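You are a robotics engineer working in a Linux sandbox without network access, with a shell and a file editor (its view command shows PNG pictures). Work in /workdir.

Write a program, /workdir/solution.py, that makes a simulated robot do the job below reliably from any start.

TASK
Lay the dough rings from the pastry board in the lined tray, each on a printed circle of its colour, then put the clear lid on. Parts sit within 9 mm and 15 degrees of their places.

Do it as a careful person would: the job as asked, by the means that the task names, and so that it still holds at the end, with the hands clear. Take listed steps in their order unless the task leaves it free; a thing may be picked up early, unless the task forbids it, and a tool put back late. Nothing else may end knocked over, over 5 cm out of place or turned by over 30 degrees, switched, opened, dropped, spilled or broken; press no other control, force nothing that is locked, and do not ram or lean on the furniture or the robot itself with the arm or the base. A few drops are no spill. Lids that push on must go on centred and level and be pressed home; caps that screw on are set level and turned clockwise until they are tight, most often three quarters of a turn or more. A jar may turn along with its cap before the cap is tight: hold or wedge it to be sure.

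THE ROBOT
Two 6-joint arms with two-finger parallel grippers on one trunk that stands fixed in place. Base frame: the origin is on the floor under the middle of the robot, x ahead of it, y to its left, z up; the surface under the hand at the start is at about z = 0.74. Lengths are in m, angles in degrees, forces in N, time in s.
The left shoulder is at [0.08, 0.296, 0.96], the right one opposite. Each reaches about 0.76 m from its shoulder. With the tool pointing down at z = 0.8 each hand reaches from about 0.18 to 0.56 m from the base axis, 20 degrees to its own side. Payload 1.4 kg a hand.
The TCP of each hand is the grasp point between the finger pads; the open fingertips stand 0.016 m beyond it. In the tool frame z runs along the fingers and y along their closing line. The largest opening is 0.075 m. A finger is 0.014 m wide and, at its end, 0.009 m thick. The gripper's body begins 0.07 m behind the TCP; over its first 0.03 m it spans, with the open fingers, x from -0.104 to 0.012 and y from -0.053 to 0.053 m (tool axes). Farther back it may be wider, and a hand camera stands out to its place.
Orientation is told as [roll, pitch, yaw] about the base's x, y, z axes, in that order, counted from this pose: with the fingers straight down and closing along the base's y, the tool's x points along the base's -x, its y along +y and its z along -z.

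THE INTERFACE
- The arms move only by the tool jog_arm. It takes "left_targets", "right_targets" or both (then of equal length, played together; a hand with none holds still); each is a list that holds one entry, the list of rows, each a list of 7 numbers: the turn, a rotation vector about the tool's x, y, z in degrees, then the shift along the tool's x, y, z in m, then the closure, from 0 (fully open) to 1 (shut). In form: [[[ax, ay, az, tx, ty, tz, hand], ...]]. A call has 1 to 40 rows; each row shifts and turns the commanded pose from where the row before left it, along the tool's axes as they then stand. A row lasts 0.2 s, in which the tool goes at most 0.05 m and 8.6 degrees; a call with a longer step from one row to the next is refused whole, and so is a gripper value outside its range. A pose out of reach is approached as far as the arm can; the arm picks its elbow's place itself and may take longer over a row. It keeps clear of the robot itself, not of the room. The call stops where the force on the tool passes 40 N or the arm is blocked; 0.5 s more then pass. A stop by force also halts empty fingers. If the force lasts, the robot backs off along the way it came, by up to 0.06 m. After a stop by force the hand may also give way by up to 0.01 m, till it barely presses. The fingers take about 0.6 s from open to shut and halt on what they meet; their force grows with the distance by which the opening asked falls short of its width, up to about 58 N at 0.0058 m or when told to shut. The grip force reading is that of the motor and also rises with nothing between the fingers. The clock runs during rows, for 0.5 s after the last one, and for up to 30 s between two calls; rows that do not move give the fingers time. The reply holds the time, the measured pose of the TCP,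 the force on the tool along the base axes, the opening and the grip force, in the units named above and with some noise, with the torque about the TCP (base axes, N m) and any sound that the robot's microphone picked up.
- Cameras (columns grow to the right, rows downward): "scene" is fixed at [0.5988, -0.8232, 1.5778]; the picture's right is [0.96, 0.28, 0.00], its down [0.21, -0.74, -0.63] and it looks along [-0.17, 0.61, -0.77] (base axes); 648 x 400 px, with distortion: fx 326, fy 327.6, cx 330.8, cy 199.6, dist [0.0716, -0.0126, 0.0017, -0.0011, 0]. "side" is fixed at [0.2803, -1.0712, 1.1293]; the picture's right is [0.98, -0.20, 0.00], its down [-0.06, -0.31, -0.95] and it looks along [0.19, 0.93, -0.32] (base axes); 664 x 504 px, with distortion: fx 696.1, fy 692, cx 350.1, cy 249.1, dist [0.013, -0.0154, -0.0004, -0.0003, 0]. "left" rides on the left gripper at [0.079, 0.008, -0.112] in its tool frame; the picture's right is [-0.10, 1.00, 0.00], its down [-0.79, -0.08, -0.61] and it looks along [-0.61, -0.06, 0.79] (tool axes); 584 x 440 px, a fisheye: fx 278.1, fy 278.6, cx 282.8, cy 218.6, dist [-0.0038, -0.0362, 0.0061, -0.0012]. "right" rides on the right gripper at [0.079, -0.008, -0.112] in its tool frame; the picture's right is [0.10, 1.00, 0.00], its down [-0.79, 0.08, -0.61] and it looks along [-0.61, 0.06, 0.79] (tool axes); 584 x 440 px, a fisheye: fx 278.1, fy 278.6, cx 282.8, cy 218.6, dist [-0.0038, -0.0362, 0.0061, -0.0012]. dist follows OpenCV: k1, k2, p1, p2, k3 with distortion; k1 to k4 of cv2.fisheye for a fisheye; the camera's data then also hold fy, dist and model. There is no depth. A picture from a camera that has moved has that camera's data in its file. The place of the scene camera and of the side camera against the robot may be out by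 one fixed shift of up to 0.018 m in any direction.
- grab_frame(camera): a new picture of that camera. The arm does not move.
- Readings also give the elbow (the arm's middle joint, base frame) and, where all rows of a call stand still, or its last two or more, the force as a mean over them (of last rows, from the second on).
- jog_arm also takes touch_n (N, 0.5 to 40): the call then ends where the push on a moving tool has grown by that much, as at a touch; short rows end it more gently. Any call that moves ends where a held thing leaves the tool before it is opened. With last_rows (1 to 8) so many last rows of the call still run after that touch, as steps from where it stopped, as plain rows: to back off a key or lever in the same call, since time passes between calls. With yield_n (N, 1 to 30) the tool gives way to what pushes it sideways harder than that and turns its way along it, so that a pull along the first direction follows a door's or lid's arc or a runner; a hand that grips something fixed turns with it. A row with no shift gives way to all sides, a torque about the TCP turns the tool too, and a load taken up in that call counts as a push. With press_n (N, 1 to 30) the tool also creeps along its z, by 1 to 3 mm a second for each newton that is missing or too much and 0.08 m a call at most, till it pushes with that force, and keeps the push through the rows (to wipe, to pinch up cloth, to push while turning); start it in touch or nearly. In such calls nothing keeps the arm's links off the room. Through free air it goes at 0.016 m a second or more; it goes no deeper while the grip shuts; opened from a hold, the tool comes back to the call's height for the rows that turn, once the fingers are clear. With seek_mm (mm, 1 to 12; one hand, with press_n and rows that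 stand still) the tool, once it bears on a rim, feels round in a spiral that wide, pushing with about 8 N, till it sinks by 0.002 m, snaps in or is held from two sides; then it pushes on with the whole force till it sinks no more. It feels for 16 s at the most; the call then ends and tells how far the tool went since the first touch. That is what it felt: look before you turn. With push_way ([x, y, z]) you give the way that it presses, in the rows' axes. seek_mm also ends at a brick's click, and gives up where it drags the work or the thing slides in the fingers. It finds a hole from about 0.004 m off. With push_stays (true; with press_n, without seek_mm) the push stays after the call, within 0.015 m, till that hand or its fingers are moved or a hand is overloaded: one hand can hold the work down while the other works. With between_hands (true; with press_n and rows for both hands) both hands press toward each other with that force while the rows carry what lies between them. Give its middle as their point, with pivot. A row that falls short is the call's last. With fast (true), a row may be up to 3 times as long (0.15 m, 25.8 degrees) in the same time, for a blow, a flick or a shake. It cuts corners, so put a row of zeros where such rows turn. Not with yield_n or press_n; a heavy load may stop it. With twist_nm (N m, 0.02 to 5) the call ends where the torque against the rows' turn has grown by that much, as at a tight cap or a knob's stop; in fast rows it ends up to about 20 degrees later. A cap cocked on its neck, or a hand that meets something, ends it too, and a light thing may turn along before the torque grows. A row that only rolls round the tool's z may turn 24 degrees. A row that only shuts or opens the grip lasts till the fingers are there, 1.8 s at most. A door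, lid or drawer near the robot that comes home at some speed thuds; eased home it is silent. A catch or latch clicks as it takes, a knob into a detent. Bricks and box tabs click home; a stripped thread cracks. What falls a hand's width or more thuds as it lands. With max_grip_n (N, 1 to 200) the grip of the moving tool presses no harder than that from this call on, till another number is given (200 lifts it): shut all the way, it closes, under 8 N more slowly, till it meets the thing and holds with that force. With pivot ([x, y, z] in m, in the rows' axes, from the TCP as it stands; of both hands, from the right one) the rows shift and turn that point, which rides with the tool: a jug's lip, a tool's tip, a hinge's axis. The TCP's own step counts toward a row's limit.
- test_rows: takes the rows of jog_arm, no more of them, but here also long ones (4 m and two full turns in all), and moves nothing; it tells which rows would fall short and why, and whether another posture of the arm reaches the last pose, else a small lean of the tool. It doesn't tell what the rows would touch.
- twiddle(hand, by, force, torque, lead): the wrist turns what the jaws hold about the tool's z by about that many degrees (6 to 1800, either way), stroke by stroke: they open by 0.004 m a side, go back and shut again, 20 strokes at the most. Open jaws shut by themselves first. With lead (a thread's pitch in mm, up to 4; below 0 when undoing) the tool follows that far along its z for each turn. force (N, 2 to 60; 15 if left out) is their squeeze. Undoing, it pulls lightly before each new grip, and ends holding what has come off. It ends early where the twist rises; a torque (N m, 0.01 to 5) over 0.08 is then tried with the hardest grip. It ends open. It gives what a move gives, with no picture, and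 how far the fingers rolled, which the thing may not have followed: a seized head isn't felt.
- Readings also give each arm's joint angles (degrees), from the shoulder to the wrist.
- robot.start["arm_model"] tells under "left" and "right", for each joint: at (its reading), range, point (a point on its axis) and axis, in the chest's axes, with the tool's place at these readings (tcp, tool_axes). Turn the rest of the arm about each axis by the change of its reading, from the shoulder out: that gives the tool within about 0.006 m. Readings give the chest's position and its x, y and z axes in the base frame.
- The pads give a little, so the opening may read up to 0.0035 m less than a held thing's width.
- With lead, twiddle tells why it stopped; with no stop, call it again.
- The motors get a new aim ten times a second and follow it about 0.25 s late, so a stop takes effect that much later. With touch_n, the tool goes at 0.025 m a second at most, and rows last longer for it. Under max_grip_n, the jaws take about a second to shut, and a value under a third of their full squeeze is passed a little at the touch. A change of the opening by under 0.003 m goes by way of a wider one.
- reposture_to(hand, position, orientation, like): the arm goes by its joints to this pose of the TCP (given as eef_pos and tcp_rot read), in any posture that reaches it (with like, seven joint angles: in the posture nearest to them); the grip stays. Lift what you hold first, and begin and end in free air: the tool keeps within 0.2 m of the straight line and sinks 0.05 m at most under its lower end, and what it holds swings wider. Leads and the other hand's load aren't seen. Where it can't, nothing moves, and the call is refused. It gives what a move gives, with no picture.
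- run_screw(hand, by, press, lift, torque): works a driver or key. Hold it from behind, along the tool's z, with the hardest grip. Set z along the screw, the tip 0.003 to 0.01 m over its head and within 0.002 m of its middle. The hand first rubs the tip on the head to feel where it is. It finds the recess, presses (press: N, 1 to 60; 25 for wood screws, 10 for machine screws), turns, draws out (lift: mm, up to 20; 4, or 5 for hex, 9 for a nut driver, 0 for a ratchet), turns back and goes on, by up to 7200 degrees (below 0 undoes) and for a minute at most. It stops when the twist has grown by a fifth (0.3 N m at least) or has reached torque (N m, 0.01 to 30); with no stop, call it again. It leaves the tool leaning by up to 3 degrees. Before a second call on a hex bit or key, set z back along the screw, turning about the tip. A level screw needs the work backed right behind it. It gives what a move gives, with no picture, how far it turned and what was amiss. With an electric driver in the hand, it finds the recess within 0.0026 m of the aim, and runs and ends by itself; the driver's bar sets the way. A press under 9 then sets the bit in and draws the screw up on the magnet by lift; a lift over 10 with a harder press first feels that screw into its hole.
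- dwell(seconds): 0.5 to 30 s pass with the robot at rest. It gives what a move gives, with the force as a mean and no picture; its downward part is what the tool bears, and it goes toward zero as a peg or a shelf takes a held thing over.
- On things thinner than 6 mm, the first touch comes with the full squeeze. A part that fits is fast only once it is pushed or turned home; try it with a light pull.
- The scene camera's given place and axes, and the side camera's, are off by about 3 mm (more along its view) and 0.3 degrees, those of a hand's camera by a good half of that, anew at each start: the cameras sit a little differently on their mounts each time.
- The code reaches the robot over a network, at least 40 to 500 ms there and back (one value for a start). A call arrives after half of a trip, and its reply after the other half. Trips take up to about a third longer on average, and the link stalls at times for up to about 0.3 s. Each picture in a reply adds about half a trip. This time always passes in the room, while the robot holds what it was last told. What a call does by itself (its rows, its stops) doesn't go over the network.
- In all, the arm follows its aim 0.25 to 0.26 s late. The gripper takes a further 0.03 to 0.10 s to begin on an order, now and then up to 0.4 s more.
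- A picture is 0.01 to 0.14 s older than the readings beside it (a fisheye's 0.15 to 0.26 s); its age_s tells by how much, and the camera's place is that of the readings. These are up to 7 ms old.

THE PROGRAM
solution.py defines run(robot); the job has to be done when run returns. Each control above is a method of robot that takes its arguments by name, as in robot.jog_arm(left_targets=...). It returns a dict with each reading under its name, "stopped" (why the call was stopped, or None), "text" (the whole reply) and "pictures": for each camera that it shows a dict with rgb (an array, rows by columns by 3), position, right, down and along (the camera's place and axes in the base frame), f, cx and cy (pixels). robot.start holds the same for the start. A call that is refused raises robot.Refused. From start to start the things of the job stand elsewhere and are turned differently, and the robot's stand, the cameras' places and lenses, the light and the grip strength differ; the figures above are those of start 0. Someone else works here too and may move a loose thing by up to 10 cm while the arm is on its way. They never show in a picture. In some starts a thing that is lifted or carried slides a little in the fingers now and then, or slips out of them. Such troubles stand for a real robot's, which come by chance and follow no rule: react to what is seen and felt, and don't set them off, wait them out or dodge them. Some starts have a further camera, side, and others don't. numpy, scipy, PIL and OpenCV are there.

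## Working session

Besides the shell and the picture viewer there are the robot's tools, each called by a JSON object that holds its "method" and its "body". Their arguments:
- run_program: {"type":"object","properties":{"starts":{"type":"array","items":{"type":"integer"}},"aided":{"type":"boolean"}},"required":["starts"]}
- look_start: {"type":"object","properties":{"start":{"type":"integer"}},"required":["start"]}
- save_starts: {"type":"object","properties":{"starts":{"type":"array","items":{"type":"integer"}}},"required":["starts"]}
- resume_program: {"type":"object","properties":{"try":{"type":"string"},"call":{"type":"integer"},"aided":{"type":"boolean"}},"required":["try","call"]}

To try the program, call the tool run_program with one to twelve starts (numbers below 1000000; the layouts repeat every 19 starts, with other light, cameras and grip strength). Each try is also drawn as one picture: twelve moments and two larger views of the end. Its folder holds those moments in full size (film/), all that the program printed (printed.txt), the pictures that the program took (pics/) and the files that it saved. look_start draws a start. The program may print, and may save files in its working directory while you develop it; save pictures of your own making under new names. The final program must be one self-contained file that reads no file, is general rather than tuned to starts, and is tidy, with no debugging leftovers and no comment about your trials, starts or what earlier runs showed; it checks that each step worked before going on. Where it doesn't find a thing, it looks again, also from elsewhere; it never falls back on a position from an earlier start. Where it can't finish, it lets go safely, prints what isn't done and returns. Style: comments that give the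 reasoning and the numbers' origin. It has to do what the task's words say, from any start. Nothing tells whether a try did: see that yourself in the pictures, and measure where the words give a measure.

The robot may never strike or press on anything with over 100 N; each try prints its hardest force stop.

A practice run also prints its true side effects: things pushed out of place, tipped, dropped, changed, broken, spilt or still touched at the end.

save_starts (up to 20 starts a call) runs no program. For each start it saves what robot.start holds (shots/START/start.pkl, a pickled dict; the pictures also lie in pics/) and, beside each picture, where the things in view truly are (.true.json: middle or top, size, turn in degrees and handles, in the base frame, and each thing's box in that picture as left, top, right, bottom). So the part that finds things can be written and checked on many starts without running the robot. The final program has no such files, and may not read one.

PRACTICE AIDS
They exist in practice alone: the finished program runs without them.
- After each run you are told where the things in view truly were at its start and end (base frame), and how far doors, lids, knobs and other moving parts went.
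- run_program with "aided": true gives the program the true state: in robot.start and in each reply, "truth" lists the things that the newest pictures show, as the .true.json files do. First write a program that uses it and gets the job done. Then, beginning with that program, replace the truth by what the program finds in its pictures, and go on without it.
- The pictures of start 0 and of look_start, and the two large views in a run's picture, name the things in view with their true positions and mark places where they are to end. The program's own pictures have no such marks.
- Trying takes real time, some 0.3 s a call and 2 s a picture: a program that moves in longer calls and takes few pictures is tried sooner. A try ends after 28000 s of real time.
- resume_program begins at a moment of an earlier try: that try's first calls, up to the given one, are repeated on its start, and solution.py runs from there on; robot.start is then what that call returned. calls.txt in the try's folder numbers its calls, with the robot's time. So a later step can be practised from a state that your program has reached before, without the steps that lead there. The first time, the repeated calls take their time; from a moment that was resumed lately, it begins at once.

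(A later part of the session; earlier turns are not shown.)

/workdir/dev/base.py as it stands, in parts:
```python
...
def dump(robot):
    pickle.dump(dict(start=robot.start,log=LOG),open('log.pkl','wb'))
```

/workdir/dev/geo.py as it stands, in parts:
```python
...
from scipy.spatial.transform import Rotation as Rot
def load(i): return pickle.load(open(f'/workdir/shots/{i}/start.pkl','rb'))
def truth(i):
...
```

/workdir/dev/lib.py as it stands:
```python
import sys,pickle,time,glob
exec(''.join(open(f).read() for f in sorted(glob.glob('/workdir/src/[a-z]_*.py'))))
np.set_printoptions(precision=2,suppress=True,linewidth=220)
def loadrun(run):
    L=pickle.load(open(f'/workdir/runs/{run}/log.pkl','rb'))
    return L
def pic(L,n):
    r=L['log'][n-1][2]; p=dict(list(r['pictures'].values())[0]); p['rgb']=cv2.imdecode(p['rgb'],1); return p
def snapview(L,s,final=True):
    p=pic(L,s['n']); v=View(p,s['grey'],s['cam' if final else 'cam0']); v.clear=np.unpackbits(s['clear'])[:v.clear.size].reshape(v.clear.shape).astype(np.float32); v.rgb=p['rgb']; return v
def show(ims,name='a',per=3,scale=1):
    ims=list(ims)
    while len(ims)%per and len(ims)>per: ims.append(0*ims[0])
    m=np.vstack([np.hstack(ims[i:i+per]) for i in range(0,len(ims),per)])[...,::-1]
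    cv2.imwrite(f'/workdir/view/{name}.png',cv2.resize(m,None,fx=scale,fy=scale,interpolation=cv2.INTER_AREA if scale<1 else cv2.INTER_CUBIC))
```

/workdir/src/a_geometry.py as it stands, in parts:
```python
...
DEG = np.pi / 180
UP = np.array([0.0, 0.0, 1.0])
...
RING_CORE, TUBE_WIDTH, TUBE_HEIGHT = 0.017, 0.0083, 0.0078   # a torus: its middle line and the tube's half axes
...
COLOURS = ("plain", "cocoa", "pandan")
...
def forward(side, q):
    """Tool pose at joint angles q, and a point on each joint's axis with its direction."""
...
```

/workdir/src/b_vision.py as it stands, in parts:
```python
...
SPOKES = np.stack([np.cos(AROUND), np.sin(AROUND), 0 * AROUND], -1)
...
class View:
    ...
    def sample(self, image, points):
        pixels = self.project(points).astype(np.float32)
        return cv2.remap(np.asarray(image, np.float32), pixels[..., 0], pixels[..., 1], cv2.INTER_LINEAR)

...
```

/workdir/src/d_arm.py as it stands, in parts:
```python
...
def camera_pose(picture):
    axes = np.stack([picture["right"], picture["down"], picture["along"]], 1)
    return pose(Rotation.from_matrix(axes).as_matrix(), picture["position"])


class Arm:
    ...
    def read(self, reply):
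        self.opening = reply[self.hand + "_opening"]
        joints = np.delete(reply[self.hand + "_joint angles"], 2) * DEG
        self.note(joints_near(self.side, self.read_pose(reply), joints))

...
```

View /workdir/runs/009_start12/film.png

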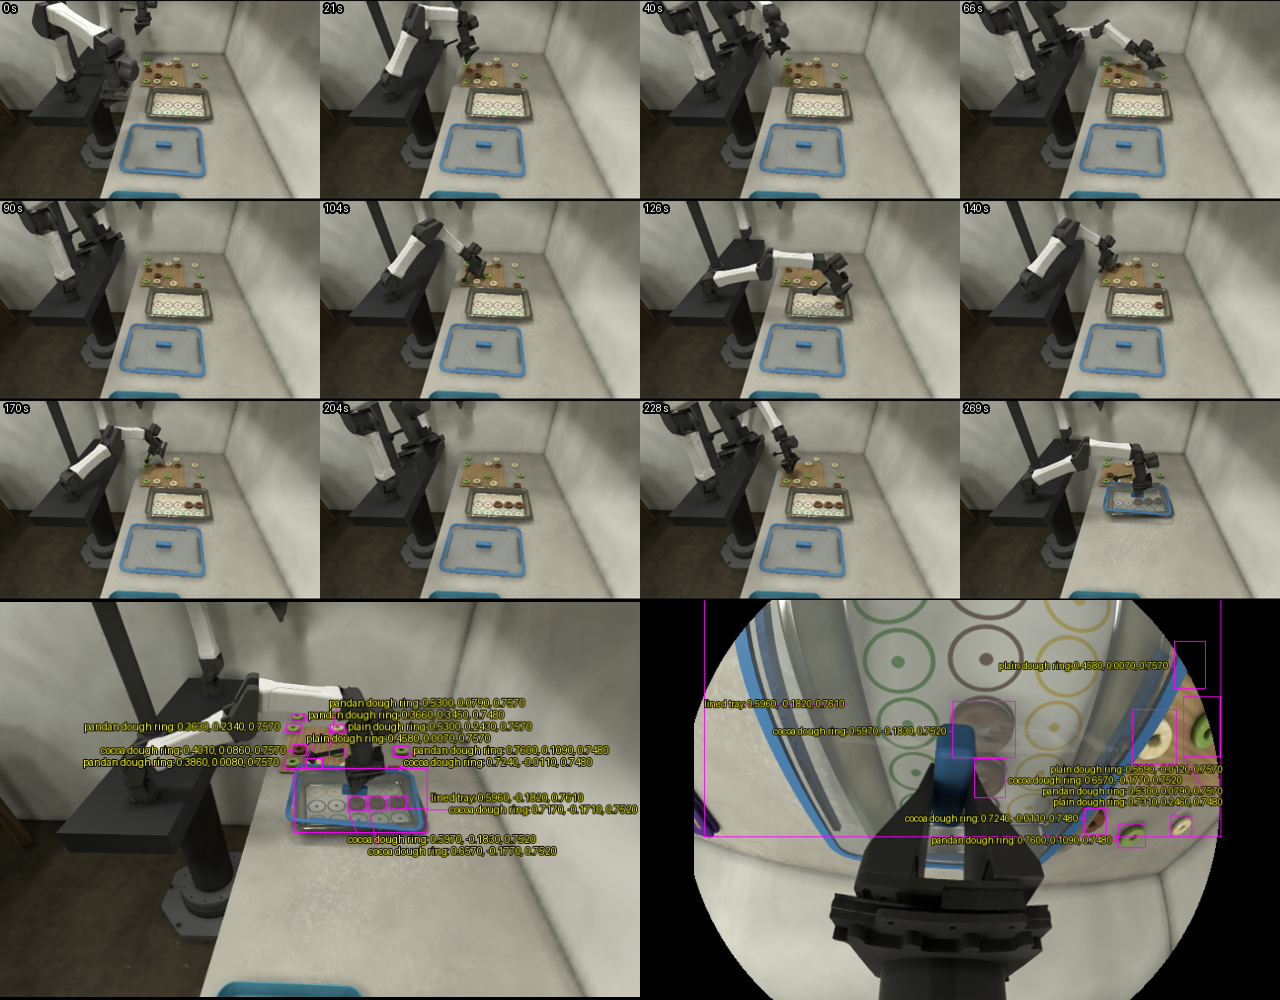

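View /workdir/runs/009_start0/film.png

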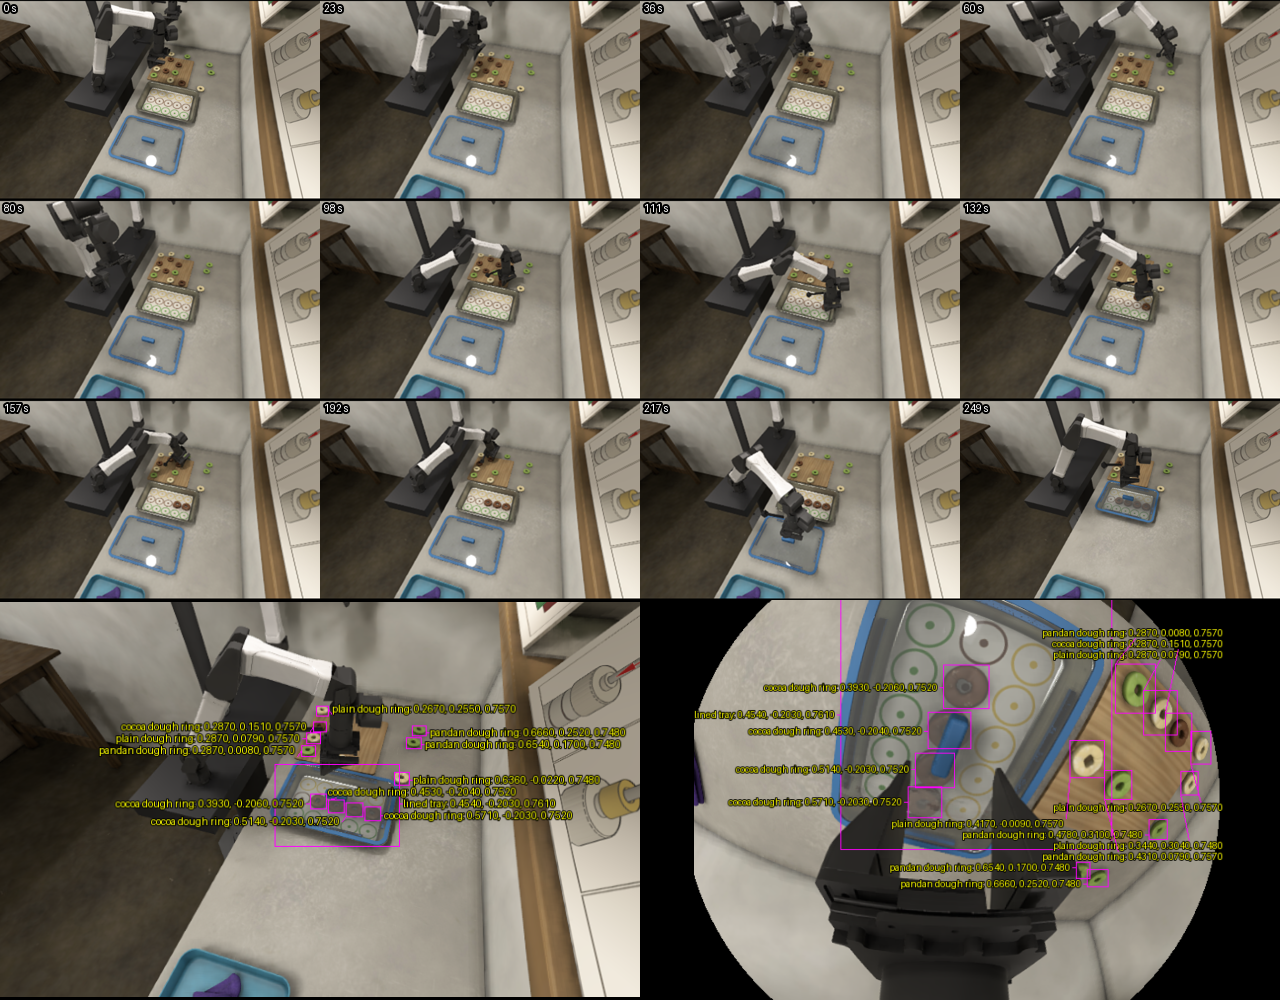

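```bash
cd /workdir/dev && cat > t.py <<'E'
from lib import *
for run,n0 in (('009_start0',112),('009_start12',113)):
    L=loadrun(run)
    for m in L['moves']:
        if m['n']>=n0 or 28<m['n']<40:
            side=1 if m['hand']=='right' else -1
            T=forward(side,m['q'])[0]; G=forward(side,m['goal'])[0]
            r=L['log'][m['n']-1][2]
            print(run,m['n'],m['hand'][0],m['rows'],'q',m['q']/DEG,'miss',m['miss']/DEG,'lag',(m['cmd']-m['q'])/DEG,(T-G)[:3,3]*1000,r[m['hand']+'_force'])
E
python3 t.py
```

```text
009_start0 29 l 22 q [ 7.55 57.6  65.24 17.5  88.04 87.01] miss [ 0.18 -0.06  0.11  0.35  0.18 -0.08] lag [-0.42  1.6   0.64 -0.87  0.5   0.78] [-1.54  0.49 -1.97] [-2.3, -1.7, 3.8]
009_start0 33 l 5 q [ 7.55 62.3  67.54 10.91 87.61 87.24] miss [0.11 0.   0.51 0.19 0.04 0.08] lag [-0.18  1.57  0.19 -0.87 -0.65  0.03] [-3.47  0.3  -4.52] [-1.8, 0.8, 3.4]
009_start0 35 l 3 q [ 7.8  64.43 67.36  8.85 87.85 87.23] miss [0.17 0.1  0.04 0.55 0.09 0.11] lag [ 0.16  1.47  0.52 -1.29  0.53  0.03] [-2.88 -2.11 -3.46] [-2.1, 0.3, 2.8]
009_start0 36 l 4 q [ 7.46 66.92 66.81  4.54 87.24 86.91] miss [ 0.05 -0.55 -0.11 -1.   -0.3   0.01] lag [-0.35  2.1  -1.01  0.07 -0.31 -0.56] [ 5.38 -1.25  9.28] [-8.4, 1.1, 3.5]
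009_start0 37 l 7 q [ 7.21 59.33 83.33 -4.99 87.25 86.84] miss [ 0.14 -0.05 -0.86 -1.42 -0.07  0.19] lag [-0.43 -1.62  1.45  0.47  0.   -0.74] [ 9.27 -1.99  9.83] [7.0, -2.7, -2.0]
009_start0 38 l 6 q [ 7.3  51.07 82.21  3.99 87.29 86.92] miss [ 0.09  0.22 -0.33 -0.21  0.04  0.08] lag [-0.08 -1.91 -0.78  0.92 -0.03 -0.  ] [ 2.07 -0.21  1.25] [1.0, -0.6, -3.6]
009_start0 112 r 6 q [-24.8   40.2   77.3   60.86  91.31 -26.  ] miss [-0.07 -0.55  0.73 -0.24  0.14  0.07] lag [-0.35  1.7  -1.66  0.68  0.27 -0.61] [-2.92 -1.13  0.47] [-6.1, 4.6, -0.5]
009_start0 114 r 7 q [-24.75  45.27  82.84  50.07  90.77 -26.14] miss [ 0.09 -0.15  0.25 -0.28  0.12  0.05] lag [-0.12  1.37  0.27 -0.27 -0.63 -0.6 ] [-0.22 -0.19 -0.73] [-0.3, 0.1, 1.9]
009_start0 116 r 4 q [-24.87  48.05  84.89  45.32  90.82 -26.17] miss [-0.06 -0.26  0.34 -0.13  0.07  0.02] lag [ 0.03  1.5   0.12 -0.34 -0.17  0.02] [-1.48 -0.63 -0.22] [-1.0, 1.2, 1.3]
009_start0 119 r 8 q [-24.75  42.26  79.43  57.69  91.03 -26.06] miss [ 0.09  1.15  0.77 -1.03  0.14  0.1 ] lag [-0.23 -2.64 -1.82  1.48 -0.21 -0.15] [ -2.11   0.61 -10.34] [-0.6, -0.6, -6.4]
009_start0 121 r 20 q [12.88 43.37 76.63 59.01 89.69 11.78] miss [-0.2   0.82  0.37 -0.93 -0.17  0.05] lag [ 0.45 -2.45 -1.59  1.52 -0.34  0.54] [ 0.24  0.62 -6.62] [1.2, -0.6, -6.7]
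009_start0 123 r 2 q [13.11 44.89 79.62 54.94 90.32 11.81] miss [ 0.02  0.92  0.87 -1.2   0.09  0.14] lag [ 0.29  0.36 -0.38  0.66  0.28 -0.83] [ -2.46  -0.   -10.48] [1.7, -0.6, -1.9]
009_start0 125 r 2 q [13.07 44.93 80.46 52.96 89.94 11.86] miss [-0.07 -0.06  0.67 -1.01  0.13  0.15] lag [-0.05 -0.19 -0.26  0.57 -0.64 -0.09] [ 0.1   0.7  -3.05] [2.3, 1.0, -2.1]
009_start0 127 r 4 q [13.12 45.51 82.03 51.13 89.97 11.92] miss [ 0.01 -1.12  0.6   0.5   0.07  0.17] lag [ 0.3   2.32 -0.28 -0.74 -0.13 -0.09] [-2.65  0.69  5.24] [-0.9, -1.6, 5.5]
009_start0 129 r 6 q [12.91 39.57 74.88 63.9  89.94 11.81] miss [-0.03 -0.67  0.86 -0.44 -0.04 -0.03] lag [ 0.05 -0.96 -2.02  1.05 -0.04  0.11] [-1.64  0.81  1.78] [0.6, 0.5, -3.0]
009_start0 130 r 5 q [14.29 30.07 77.19 71.65 89.78 -1.21] miss [-0.12 -0.68  0.65 -0.09 -0.08  0.38] lag [ 0.43 -0.71 -0.28  0.79 -0.44 -0.93] [-2.4   0.29  2.32] [6.8, 0.6, 0.7]
009_start12 29 l 24 q [ 19.28  80.82  36.82  -0.79  93.33 -87.98] miss [ 0.02  0.32 -0.19  0.45 -0.02  0.23] lag [-0.25  1.67 -0.86 -1.3  -0.51 -0.79] [-0.56  0.85 -4.27] [-8.2, 2.0, 2.4]
009_start12 31 l 5 q [ 19.61  87.16  34.47  -4.47  93.79 -87.95] miss [ 0.09  0.43 -0.26  0.48  0.16  0.23] lag [ 0.08  1.55 -0.79 -1.34  0.38 -0.2 ] [-1.72 -0.88 -4.95] [-11.4, 4.9, 3.9]
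009_start12 35 l 3 q [ 19.71  90.2   32.2   -5.24  93.7  -87.99] miss [ 0.06  0.56 -0.62  0.74  0.06  0.17] lag [ 0.1   1.42 -0.42 -1.6  -0.82 -0.79] [-1.63 -1.63 -4.59] [-11.3, 4.4, 4.6]
009_start12 36 l 3 q [ 19.62  95.09  25.18  -5.31  93.77 -88.58] miss [-0.04 -0.81 -0.25 -0.46  0.13 -0.42] lag [ 0.05  2.79 -0.8   1.63 -0.07 -0.21] [ 4.19 -2.21 14.43] [-4.1, 1.9, 4.8]
009_start12 37 l 14 q [ 20.28  68.33  85.42 -40.78  94.49 -87.56] miss [-0.15 -0.94 -0.61 -2.26  0.15  0.1 ] lag [ 0.31 -0.85  1.25  1.28  0.39  0.53] [ 9.53 -2.67 22.39] [7.0, -1.6, -2.3]
009_start12 38 l 5 q [ 20.22  59.39  88.94 -35.26  94.46 -87.67] miss [-0.05  0.11  0.12 -0.13 -0.01 -0.1 ] lag [ 0.03 -1.91  0.53  1.18  0.03  0.12] [-1.07 -0.39 -1.61] [5.5, -1.8, -3.7]
009_start12 113 r 9 q [-17.25  17.01  96.98  63.72  92.13  -7.15] miss [-0.37  0.5  -0.39  0.31 -0.27 -0.14] lag [ 0.67  0.62  0.98 -0.85 -0.55 -0.54] [ 0.1  -1.07 -1.52] [-1.3, 0.2, 1.3]
009_start12 115 r 9 q [-22.6   48.57  61.7   50.84  86.1  -18.71] miss [ 0.17  0.06 -0.42 -0.38  0.14  0.02] lag [-0.48  1.43 -0.5  -0.38 -0.68 -0.68] [ 3.24 -1.25  0.98] [-9.1, 4.3, 0.3]
009_start12 117 r 7 q [-22.93  51.75  70.26  40.05  86.16 -18.65] miss [-0.04  0.07  0.03 -0.01 -0.02  0.11] lag [-0.31  1.41  0.58 -0.7  -0.03 -0.07] [-0.97 -0.93 -1.63] [-0.2, -0.1, 2.4]
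009_start12 119 r 4 q [-22.87  54.06  72.6   35.27  86.21 -18.68] miss [ 0.01 -0.18  0.27 -0.17 -0.04  0.09] lag [-0.05  1.65  0.34 -0.53 -0.03 -0.75] [-0.82 -0.46 -0.57] [1.0, -0.5, 1.7]
009_start12 122 r 8 q [-22.76  49.93  66.    48.93  86.31 -18.76] miss [0.18 1.81 0.39 0.82 0.05 0.06] lag [-0.14 -3.48 -1.24 -0.29 -0.04 -0.03] [ -7.92   3.86 -16.37] [0.1, 0.0, -6.7]
009_start12 124 r 21 q [11.27 63.26 40.39 59.87 95.12 13.58] miss [-0.05  0.84  1.63 -0.19 -0.32  0.11] lag [ 0.42  0.78 -2.57  0.54  0.9   0.54] [ -8.09   0.07 -16.67] [-8.8, -3.2, -4.2]
```

```bash
cd /workdir/dev && cat lay.py; python3 - <<'E'
import json,glob
f=sorted(glob.glob('/workdir/shots/12/*/*scene*true.json')+glob.glob('/workdir/shots/12/*scene*true.json'))
print(f); print(open(f[0]).read()[:900])
E
cat /workdir/runs/009_start12/printed.txt | tail -30; ls /workdir/dev
```

```text
import sys; sys.path.insert(0,'/workdir/dev')
from geo import *
np.set_printoptions(precision=3,suppress=True,linewidth=200)
for i in range(19):
    th={}
    for k in (i,i+19):
        for t in truth(k): th[(t['name'],tuple(np.round(t['centre'],2)))]=t
    T=list(th.values()); R=np.array([t['centre'] for t in T if 'ring' in t['name']]); tr=[t for t in T if 'tray' in t['name']][0]
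    d=np.minimum(np.hypot(R[:,0]-.06,R[:,1]-.3),np.hypot(R[:,0]-.06,R[:,1]+.3))
    s=load(i)
    print(i,len(R),'x',R[:,0].min(),R[:,0].max(),'y',R[:,1].min(),R[:,1].max(),'tray',tr['centre'][:2],'far',R[d>.66][:,:2].tolist(),'L',s['left_eef_pos'],'R',s['right_eef_pos'])
['/workdir/shots/12/pics/000_scene.true.json']
{"time_s": 0.0, "things": [{"name": "lined tray", "centre": [0.595, -0.208, 0.761], "size": [0.257, 0.358, 0.042], "yaw": -91.0, "tilt": 0, "foot_top_z": [0.74, 0.782], "box": [293, 172, 431, 241]}, {"name": "plain dough ring", "centre": [0.731, 0.246, 0.748], "size": [0.051, 0.052, 0.016], "yaw": 158.0, "tilt": 0, "foot_top_z": [0.74, 0.756], "box": [387, 126, 401, 136]}, {"name": "plain dough ring", "centre": [0.459, 0.007, 0.757], "size": [0.051, 0.052, 0.016], "yaw": -161.0, "tilt": 0, "foot_top_z": [0.749, 0.765], "box": [310, 157, 326, 169]}, {"name": "plain dough ring", "centre": [0.591, 0.336, 0.748], "size": [0.051, 0.052, 0.016], "yaw": -137.0, "tilt": 0, "foot_top_z": [0.74, 0.756], "box": [351, 114, 363, 123]}, {"name": "plain dough ring", "centre": [0.53, 0.243, 0.757], "size": [0.051, 0.052, 0.016], "yaw": -94.0, "tilt": 0, "foot_top_z": [0.749, 0.765], "box": [335, 124, 34
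Traceback (most recent call last):
  File "solution.py", line 1508, in run
    try: _run(ROB)
         ~~~~^^^^^
  File "solution.py", line 1454, in run
    job.carry_lid(lid)
    ~~~~~~~~~~~~~^^^^^
  File "solution.py", line 1342, in carry_lid
    raise Setback("the tray has moved")
<run_path>.Setback: the tray has moved

005_start0.pkl
005_start3.pkl
an1.py
an2.py
an3.py
an4.py
an5.py
base.py
col.py
det0.py
e1.py
e2.py
e3.py
geo.py
kin.py
lay.py
lib.py
mont.py
off1.py
t.py
v1.py
wrap.py
x1.py
```

```bash
cd /workdir/dev && cat > layouts.py <<'E'
from lib import *
import json
out={}; ims=[]
for i in range(19):
    th={}
    for k in (i,i+19):
        for f in glob.glob(f'/workdir/shots/{k}/pics/*.true.json'):
            for t in json.load(open(f))['things']:
                if not any(n==t['name'] and np.linalg.norm(np.array(c)-t['centre'])<.02 for n,c in th): th[(t['name'],tuple(t['centre']))]=t
    T=list(th.values())
    s=pickle.load(open(f'/workdir/shots/{i}/start.pkl','rb')); p=s['pictures']['scene']
    x,y=np.meshgrid(np.arange(0.1,0.9,.0025),np.arange(.6,-.7,-.0025)); P=np.stack([x,y,0*x+.749],-1)
    C=camera_pose(p); loc=(P-C[:3,3])@C[:3,:3]
    px=cv2.projectPoints(loc.reshape(-1,3),np.zeros(3),np.zeros(3),np.array([[p['f'],0,p['cx']],[0,p['fy'],p['cy']],[0,0,1.]]),np.array(p['dist'],float))[0].reshape(*x.shape,2).astype(np.float32)
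    im=cv2.remap(p['rgb'],px[...,0],px[...,1],cv2.INTER_LINEAR)
    rings=[(COLOURS.index(t['name'].split()[0]),t['centre']) for t in T if 'ring' in t['name']]
    tr=[t for t in T if 'tray' in t['name']][0]
    out[i]=dict(rings=rings,tray=(tr['centre'],tr['yaw']),names={t['name'] for t in T})
    for c,q in rings: cv2.circle(im,(int((q[0]-.1)/.0025),int((.6-q[1])/.0025)),10,(255,0,0) if q[2]<.75 else (0,0,255),1)
    cv2.circle(im,(int((.06-.1)/.0025),int((.6-.3)/.0025)),int(.68/.0025),(255,255,0),1)
    cv2.putText(im,str(i),(5,20),0,.7,(255,255,255),2); ims.append(im)
    print(i,len(rings),out[i]['tray'],out[i]['names'] if i==0 else '')
pickle.dump(out,open('layouts.pkl','wb'))
show(ims,per=7,scale=.85)
E
python3 layouts.py
```

```text
0 15 ([0.454, -0.203, 0.761], -90.0) {'cocoa dough ring', 'lined tray', 'pandan dough ring', 'plain dough ring'}
1 15 ([0.42, -0.195, 0.761], -90.0) 
2 15 ([0.53, -0.103, 0.761], -92.0) 
3 15 ([0.509, -0.189, 0.761], -91.0) 
4 15 ([0.484, -0.203, 0.761], -89.0) 
5 15 ([0.497, -0.204, 0.761], -88.0) 
6 15 ([0.52, -0.095, 0.761], -90.0) 
7 15 ([0.504, -0.204, 0.761], -91.0) 
8 15 ([0.47, -0.195, 0.761], -90.0) 
9 15 ([0.47, -0.195, 0.761], -90.0) 
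10 15 ([0.374, -0.15, 0.761], -92.0) 
11 15 ([0.52, -0.095, 0.761], -90.0) 
12 15 ([0.595, -0.208, 0.761], -91.0) 
13 15 ([0.482, -0.197, 0.761], -90.0) 
14 15 ([0.443, -0.196, 0.761], -89.0) 
15 15 ([0.432, -0.204, 0.761], -88.0) 
16 15 ([0.42, -0.195, 0.761], -90.0) 
17 15 ([0.385, -0.182, 0.761], -85.0) 
18 15 ([0.436, -0.194, 0.761], -90.0) 
```

View /workdir/view/a.png

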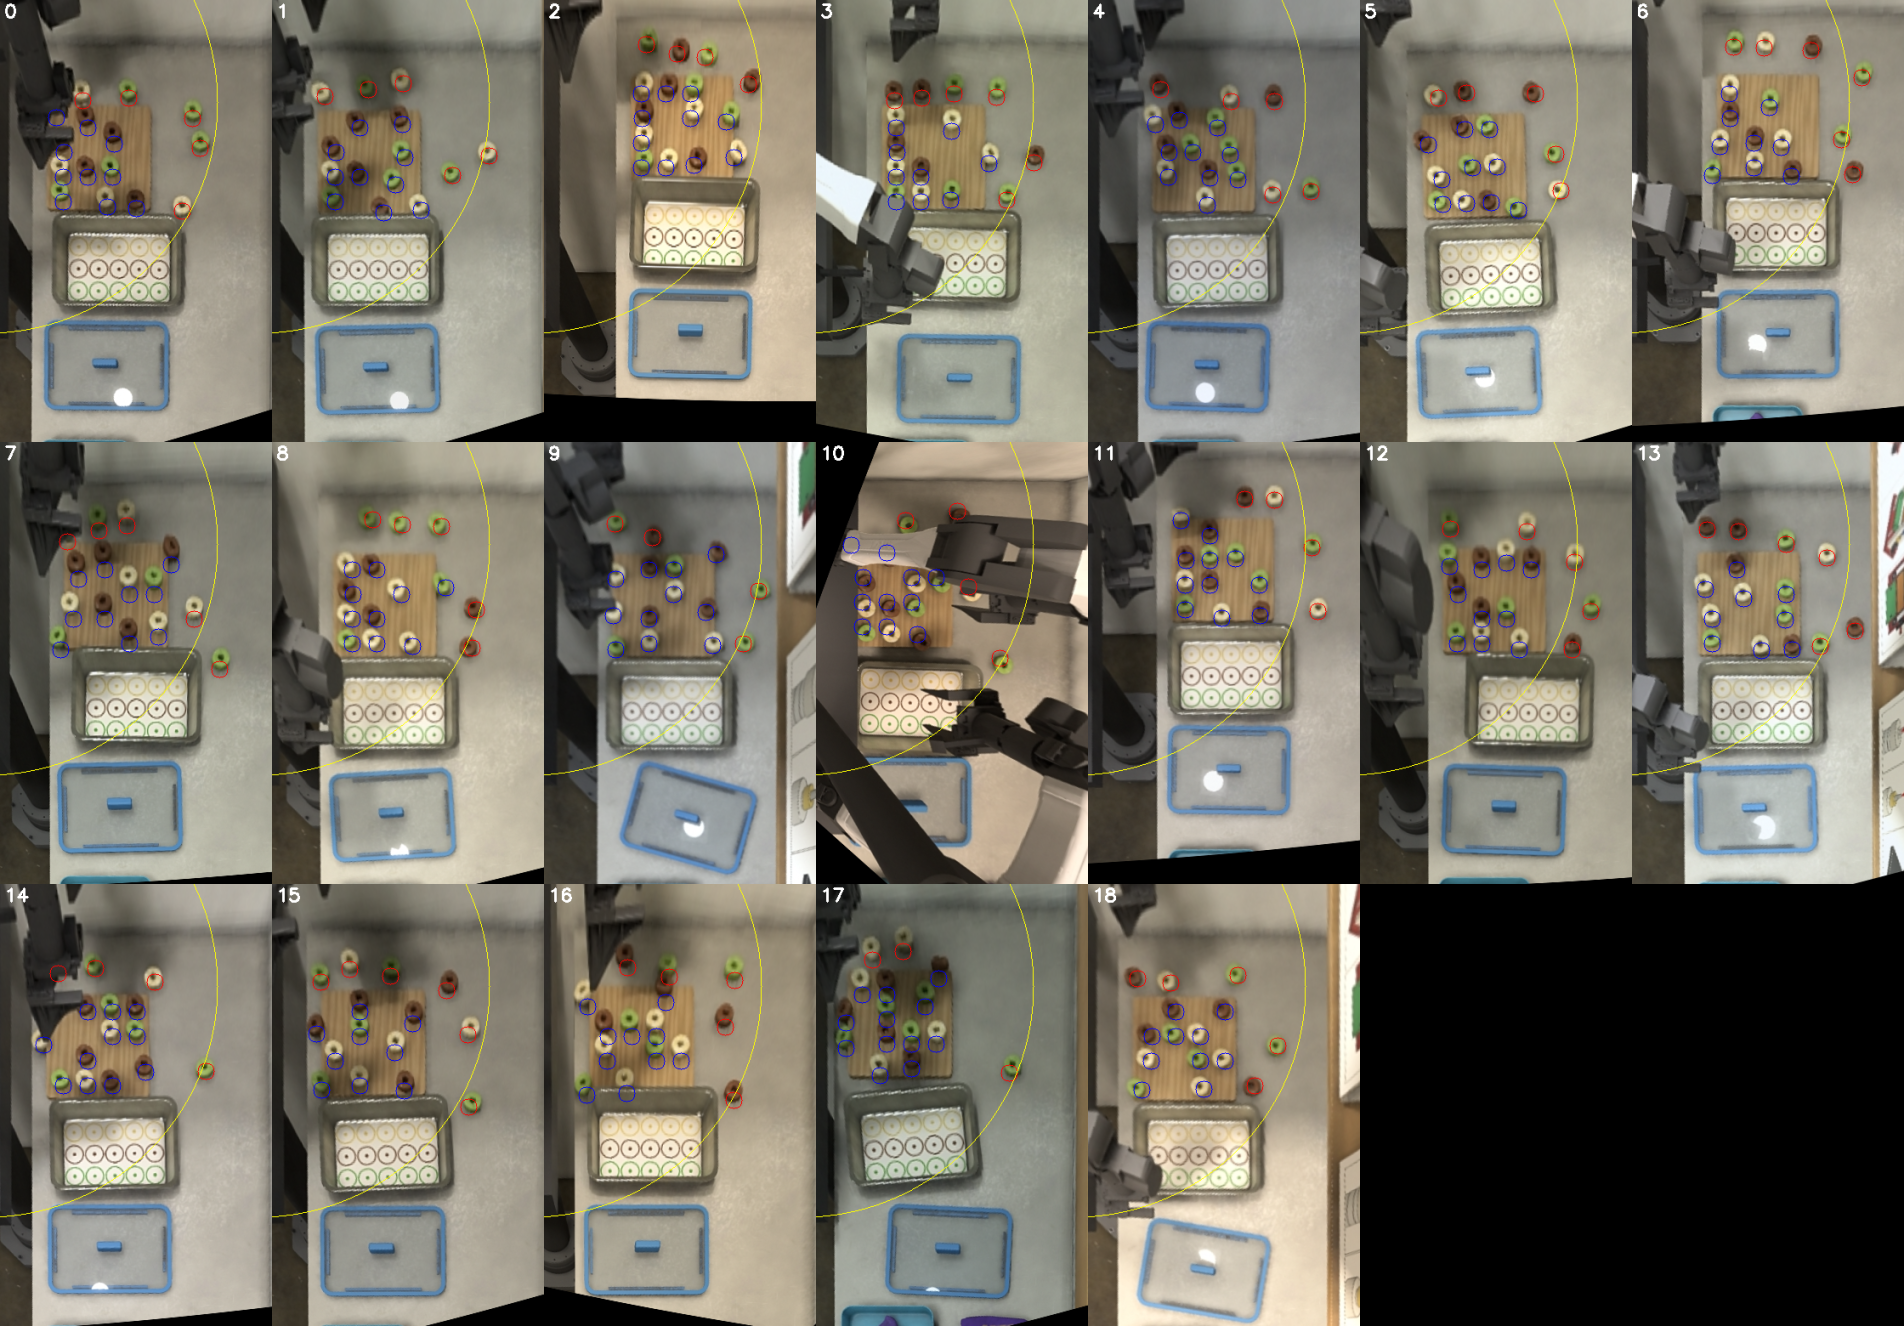

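```bash
cd /workdir/dev && cat > t.py <<'E'
from lib import *
ims=[]
for run,ns in (('009_start0',(113,122,126,131)),('009_start12',(114,123,125))):
    L=loadrun(run)
    for s in L['snap']:
        if s['n'] in ns:
            v=snapview(L,s); ims.append(v.rgb)
            rgb=v.rgb.astype(np.float32)
            P=np.array([p for c,p in s['rings'] if c==1 and p[1]<-.1])
            o=[]
            for p in P[:4]:
                top=(p+RING_CORE*SPOKES+.006*UP)[None]
                o.append(np.median(v.sample(rgb,top)[0],0).round())
            C=s['cells']; pap=[np.median(v.sample(rgb,(C[k]+.012*SPOKES)[None])[0],0).round() for k in (0,1,2,10,11,12)]
            print(run,s['n'],'grey',s['grey'],'cocoa',*o,'paper',*pap)
show(ims[:4]+ims[5:],per=3)
E
python3 t.py
```

```text
009_start0 113 grey [ 0.07 -0.08] cocoa [104.  69.  47.] [108.  72.  49.] [111.  73.  50.] [118.  78.  54.] paper [228. 214. 198.] [227. 211. 197.] [211. 196. 181.] [209. 193. 179.] [209. 193. 178.] [206. 191. 176.]
009_start0 122 grey [ 0.07 -0.08] cocoa [32. 30. 32.] [29. 35. 46.] [95. 86. 80.] [109.  92.  83.] paper [0. 0. 0.] [124. 118. 112.] [131. 126. 118.] [174. 166. 158.] [170. 164. 155.] [160. 153. 145.]
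009_start0 126 grey [ 0.07 -0.08] cocoa [90. 77. 71.] [10. 17. 23.] paper [0. 0. 0.] [149. 143. 136.] [152. 146. 138.] [172. 165. 156.] [179. 172. 163.] [159. 153. 144.]
009_start0 131 grey [ 0.07 -0.08] cocoa [100.  88.  80.] [84. 73. 69.] paper [134. 129. 122.] [135. 129. 123.] [132. 127. 120.] [150. 144. 137.] [155. 148. 140.] [141. 136. 128.]
009_start12 114 grey [ 0.01 -0.09] cocoa [28. 28. 26.] [32. 32. 29.] [30. 30. 27.] paper [198. 192. 175.] [34. 34. 30.] [38. 37. 33.] [169. 164. 149.] [182. 177. 160.] [198. 191. 174.]
009_start12 123 grey [ 0.01 -0.09] cocoa [130.  91.  64.] [124.  88.  59.] [122.  85.  58.] paper [ 80. 132. 178.] [175. 184. 182.] [204. 199. 182.] [201. 195. 178.] [208. 203. 184.] [208. 202. 183.]
009_start12 125 grey [ 0.01 -0.09] cocoa [23. 36. 40.] [26. 34. 47.] [105.  99.  99.] paper [0. 0. 0.] [155. 157. 145.] [149. 152. 139.] [88. 81. 52.] [172. 173. 162.] [157. 157. 143.]
```

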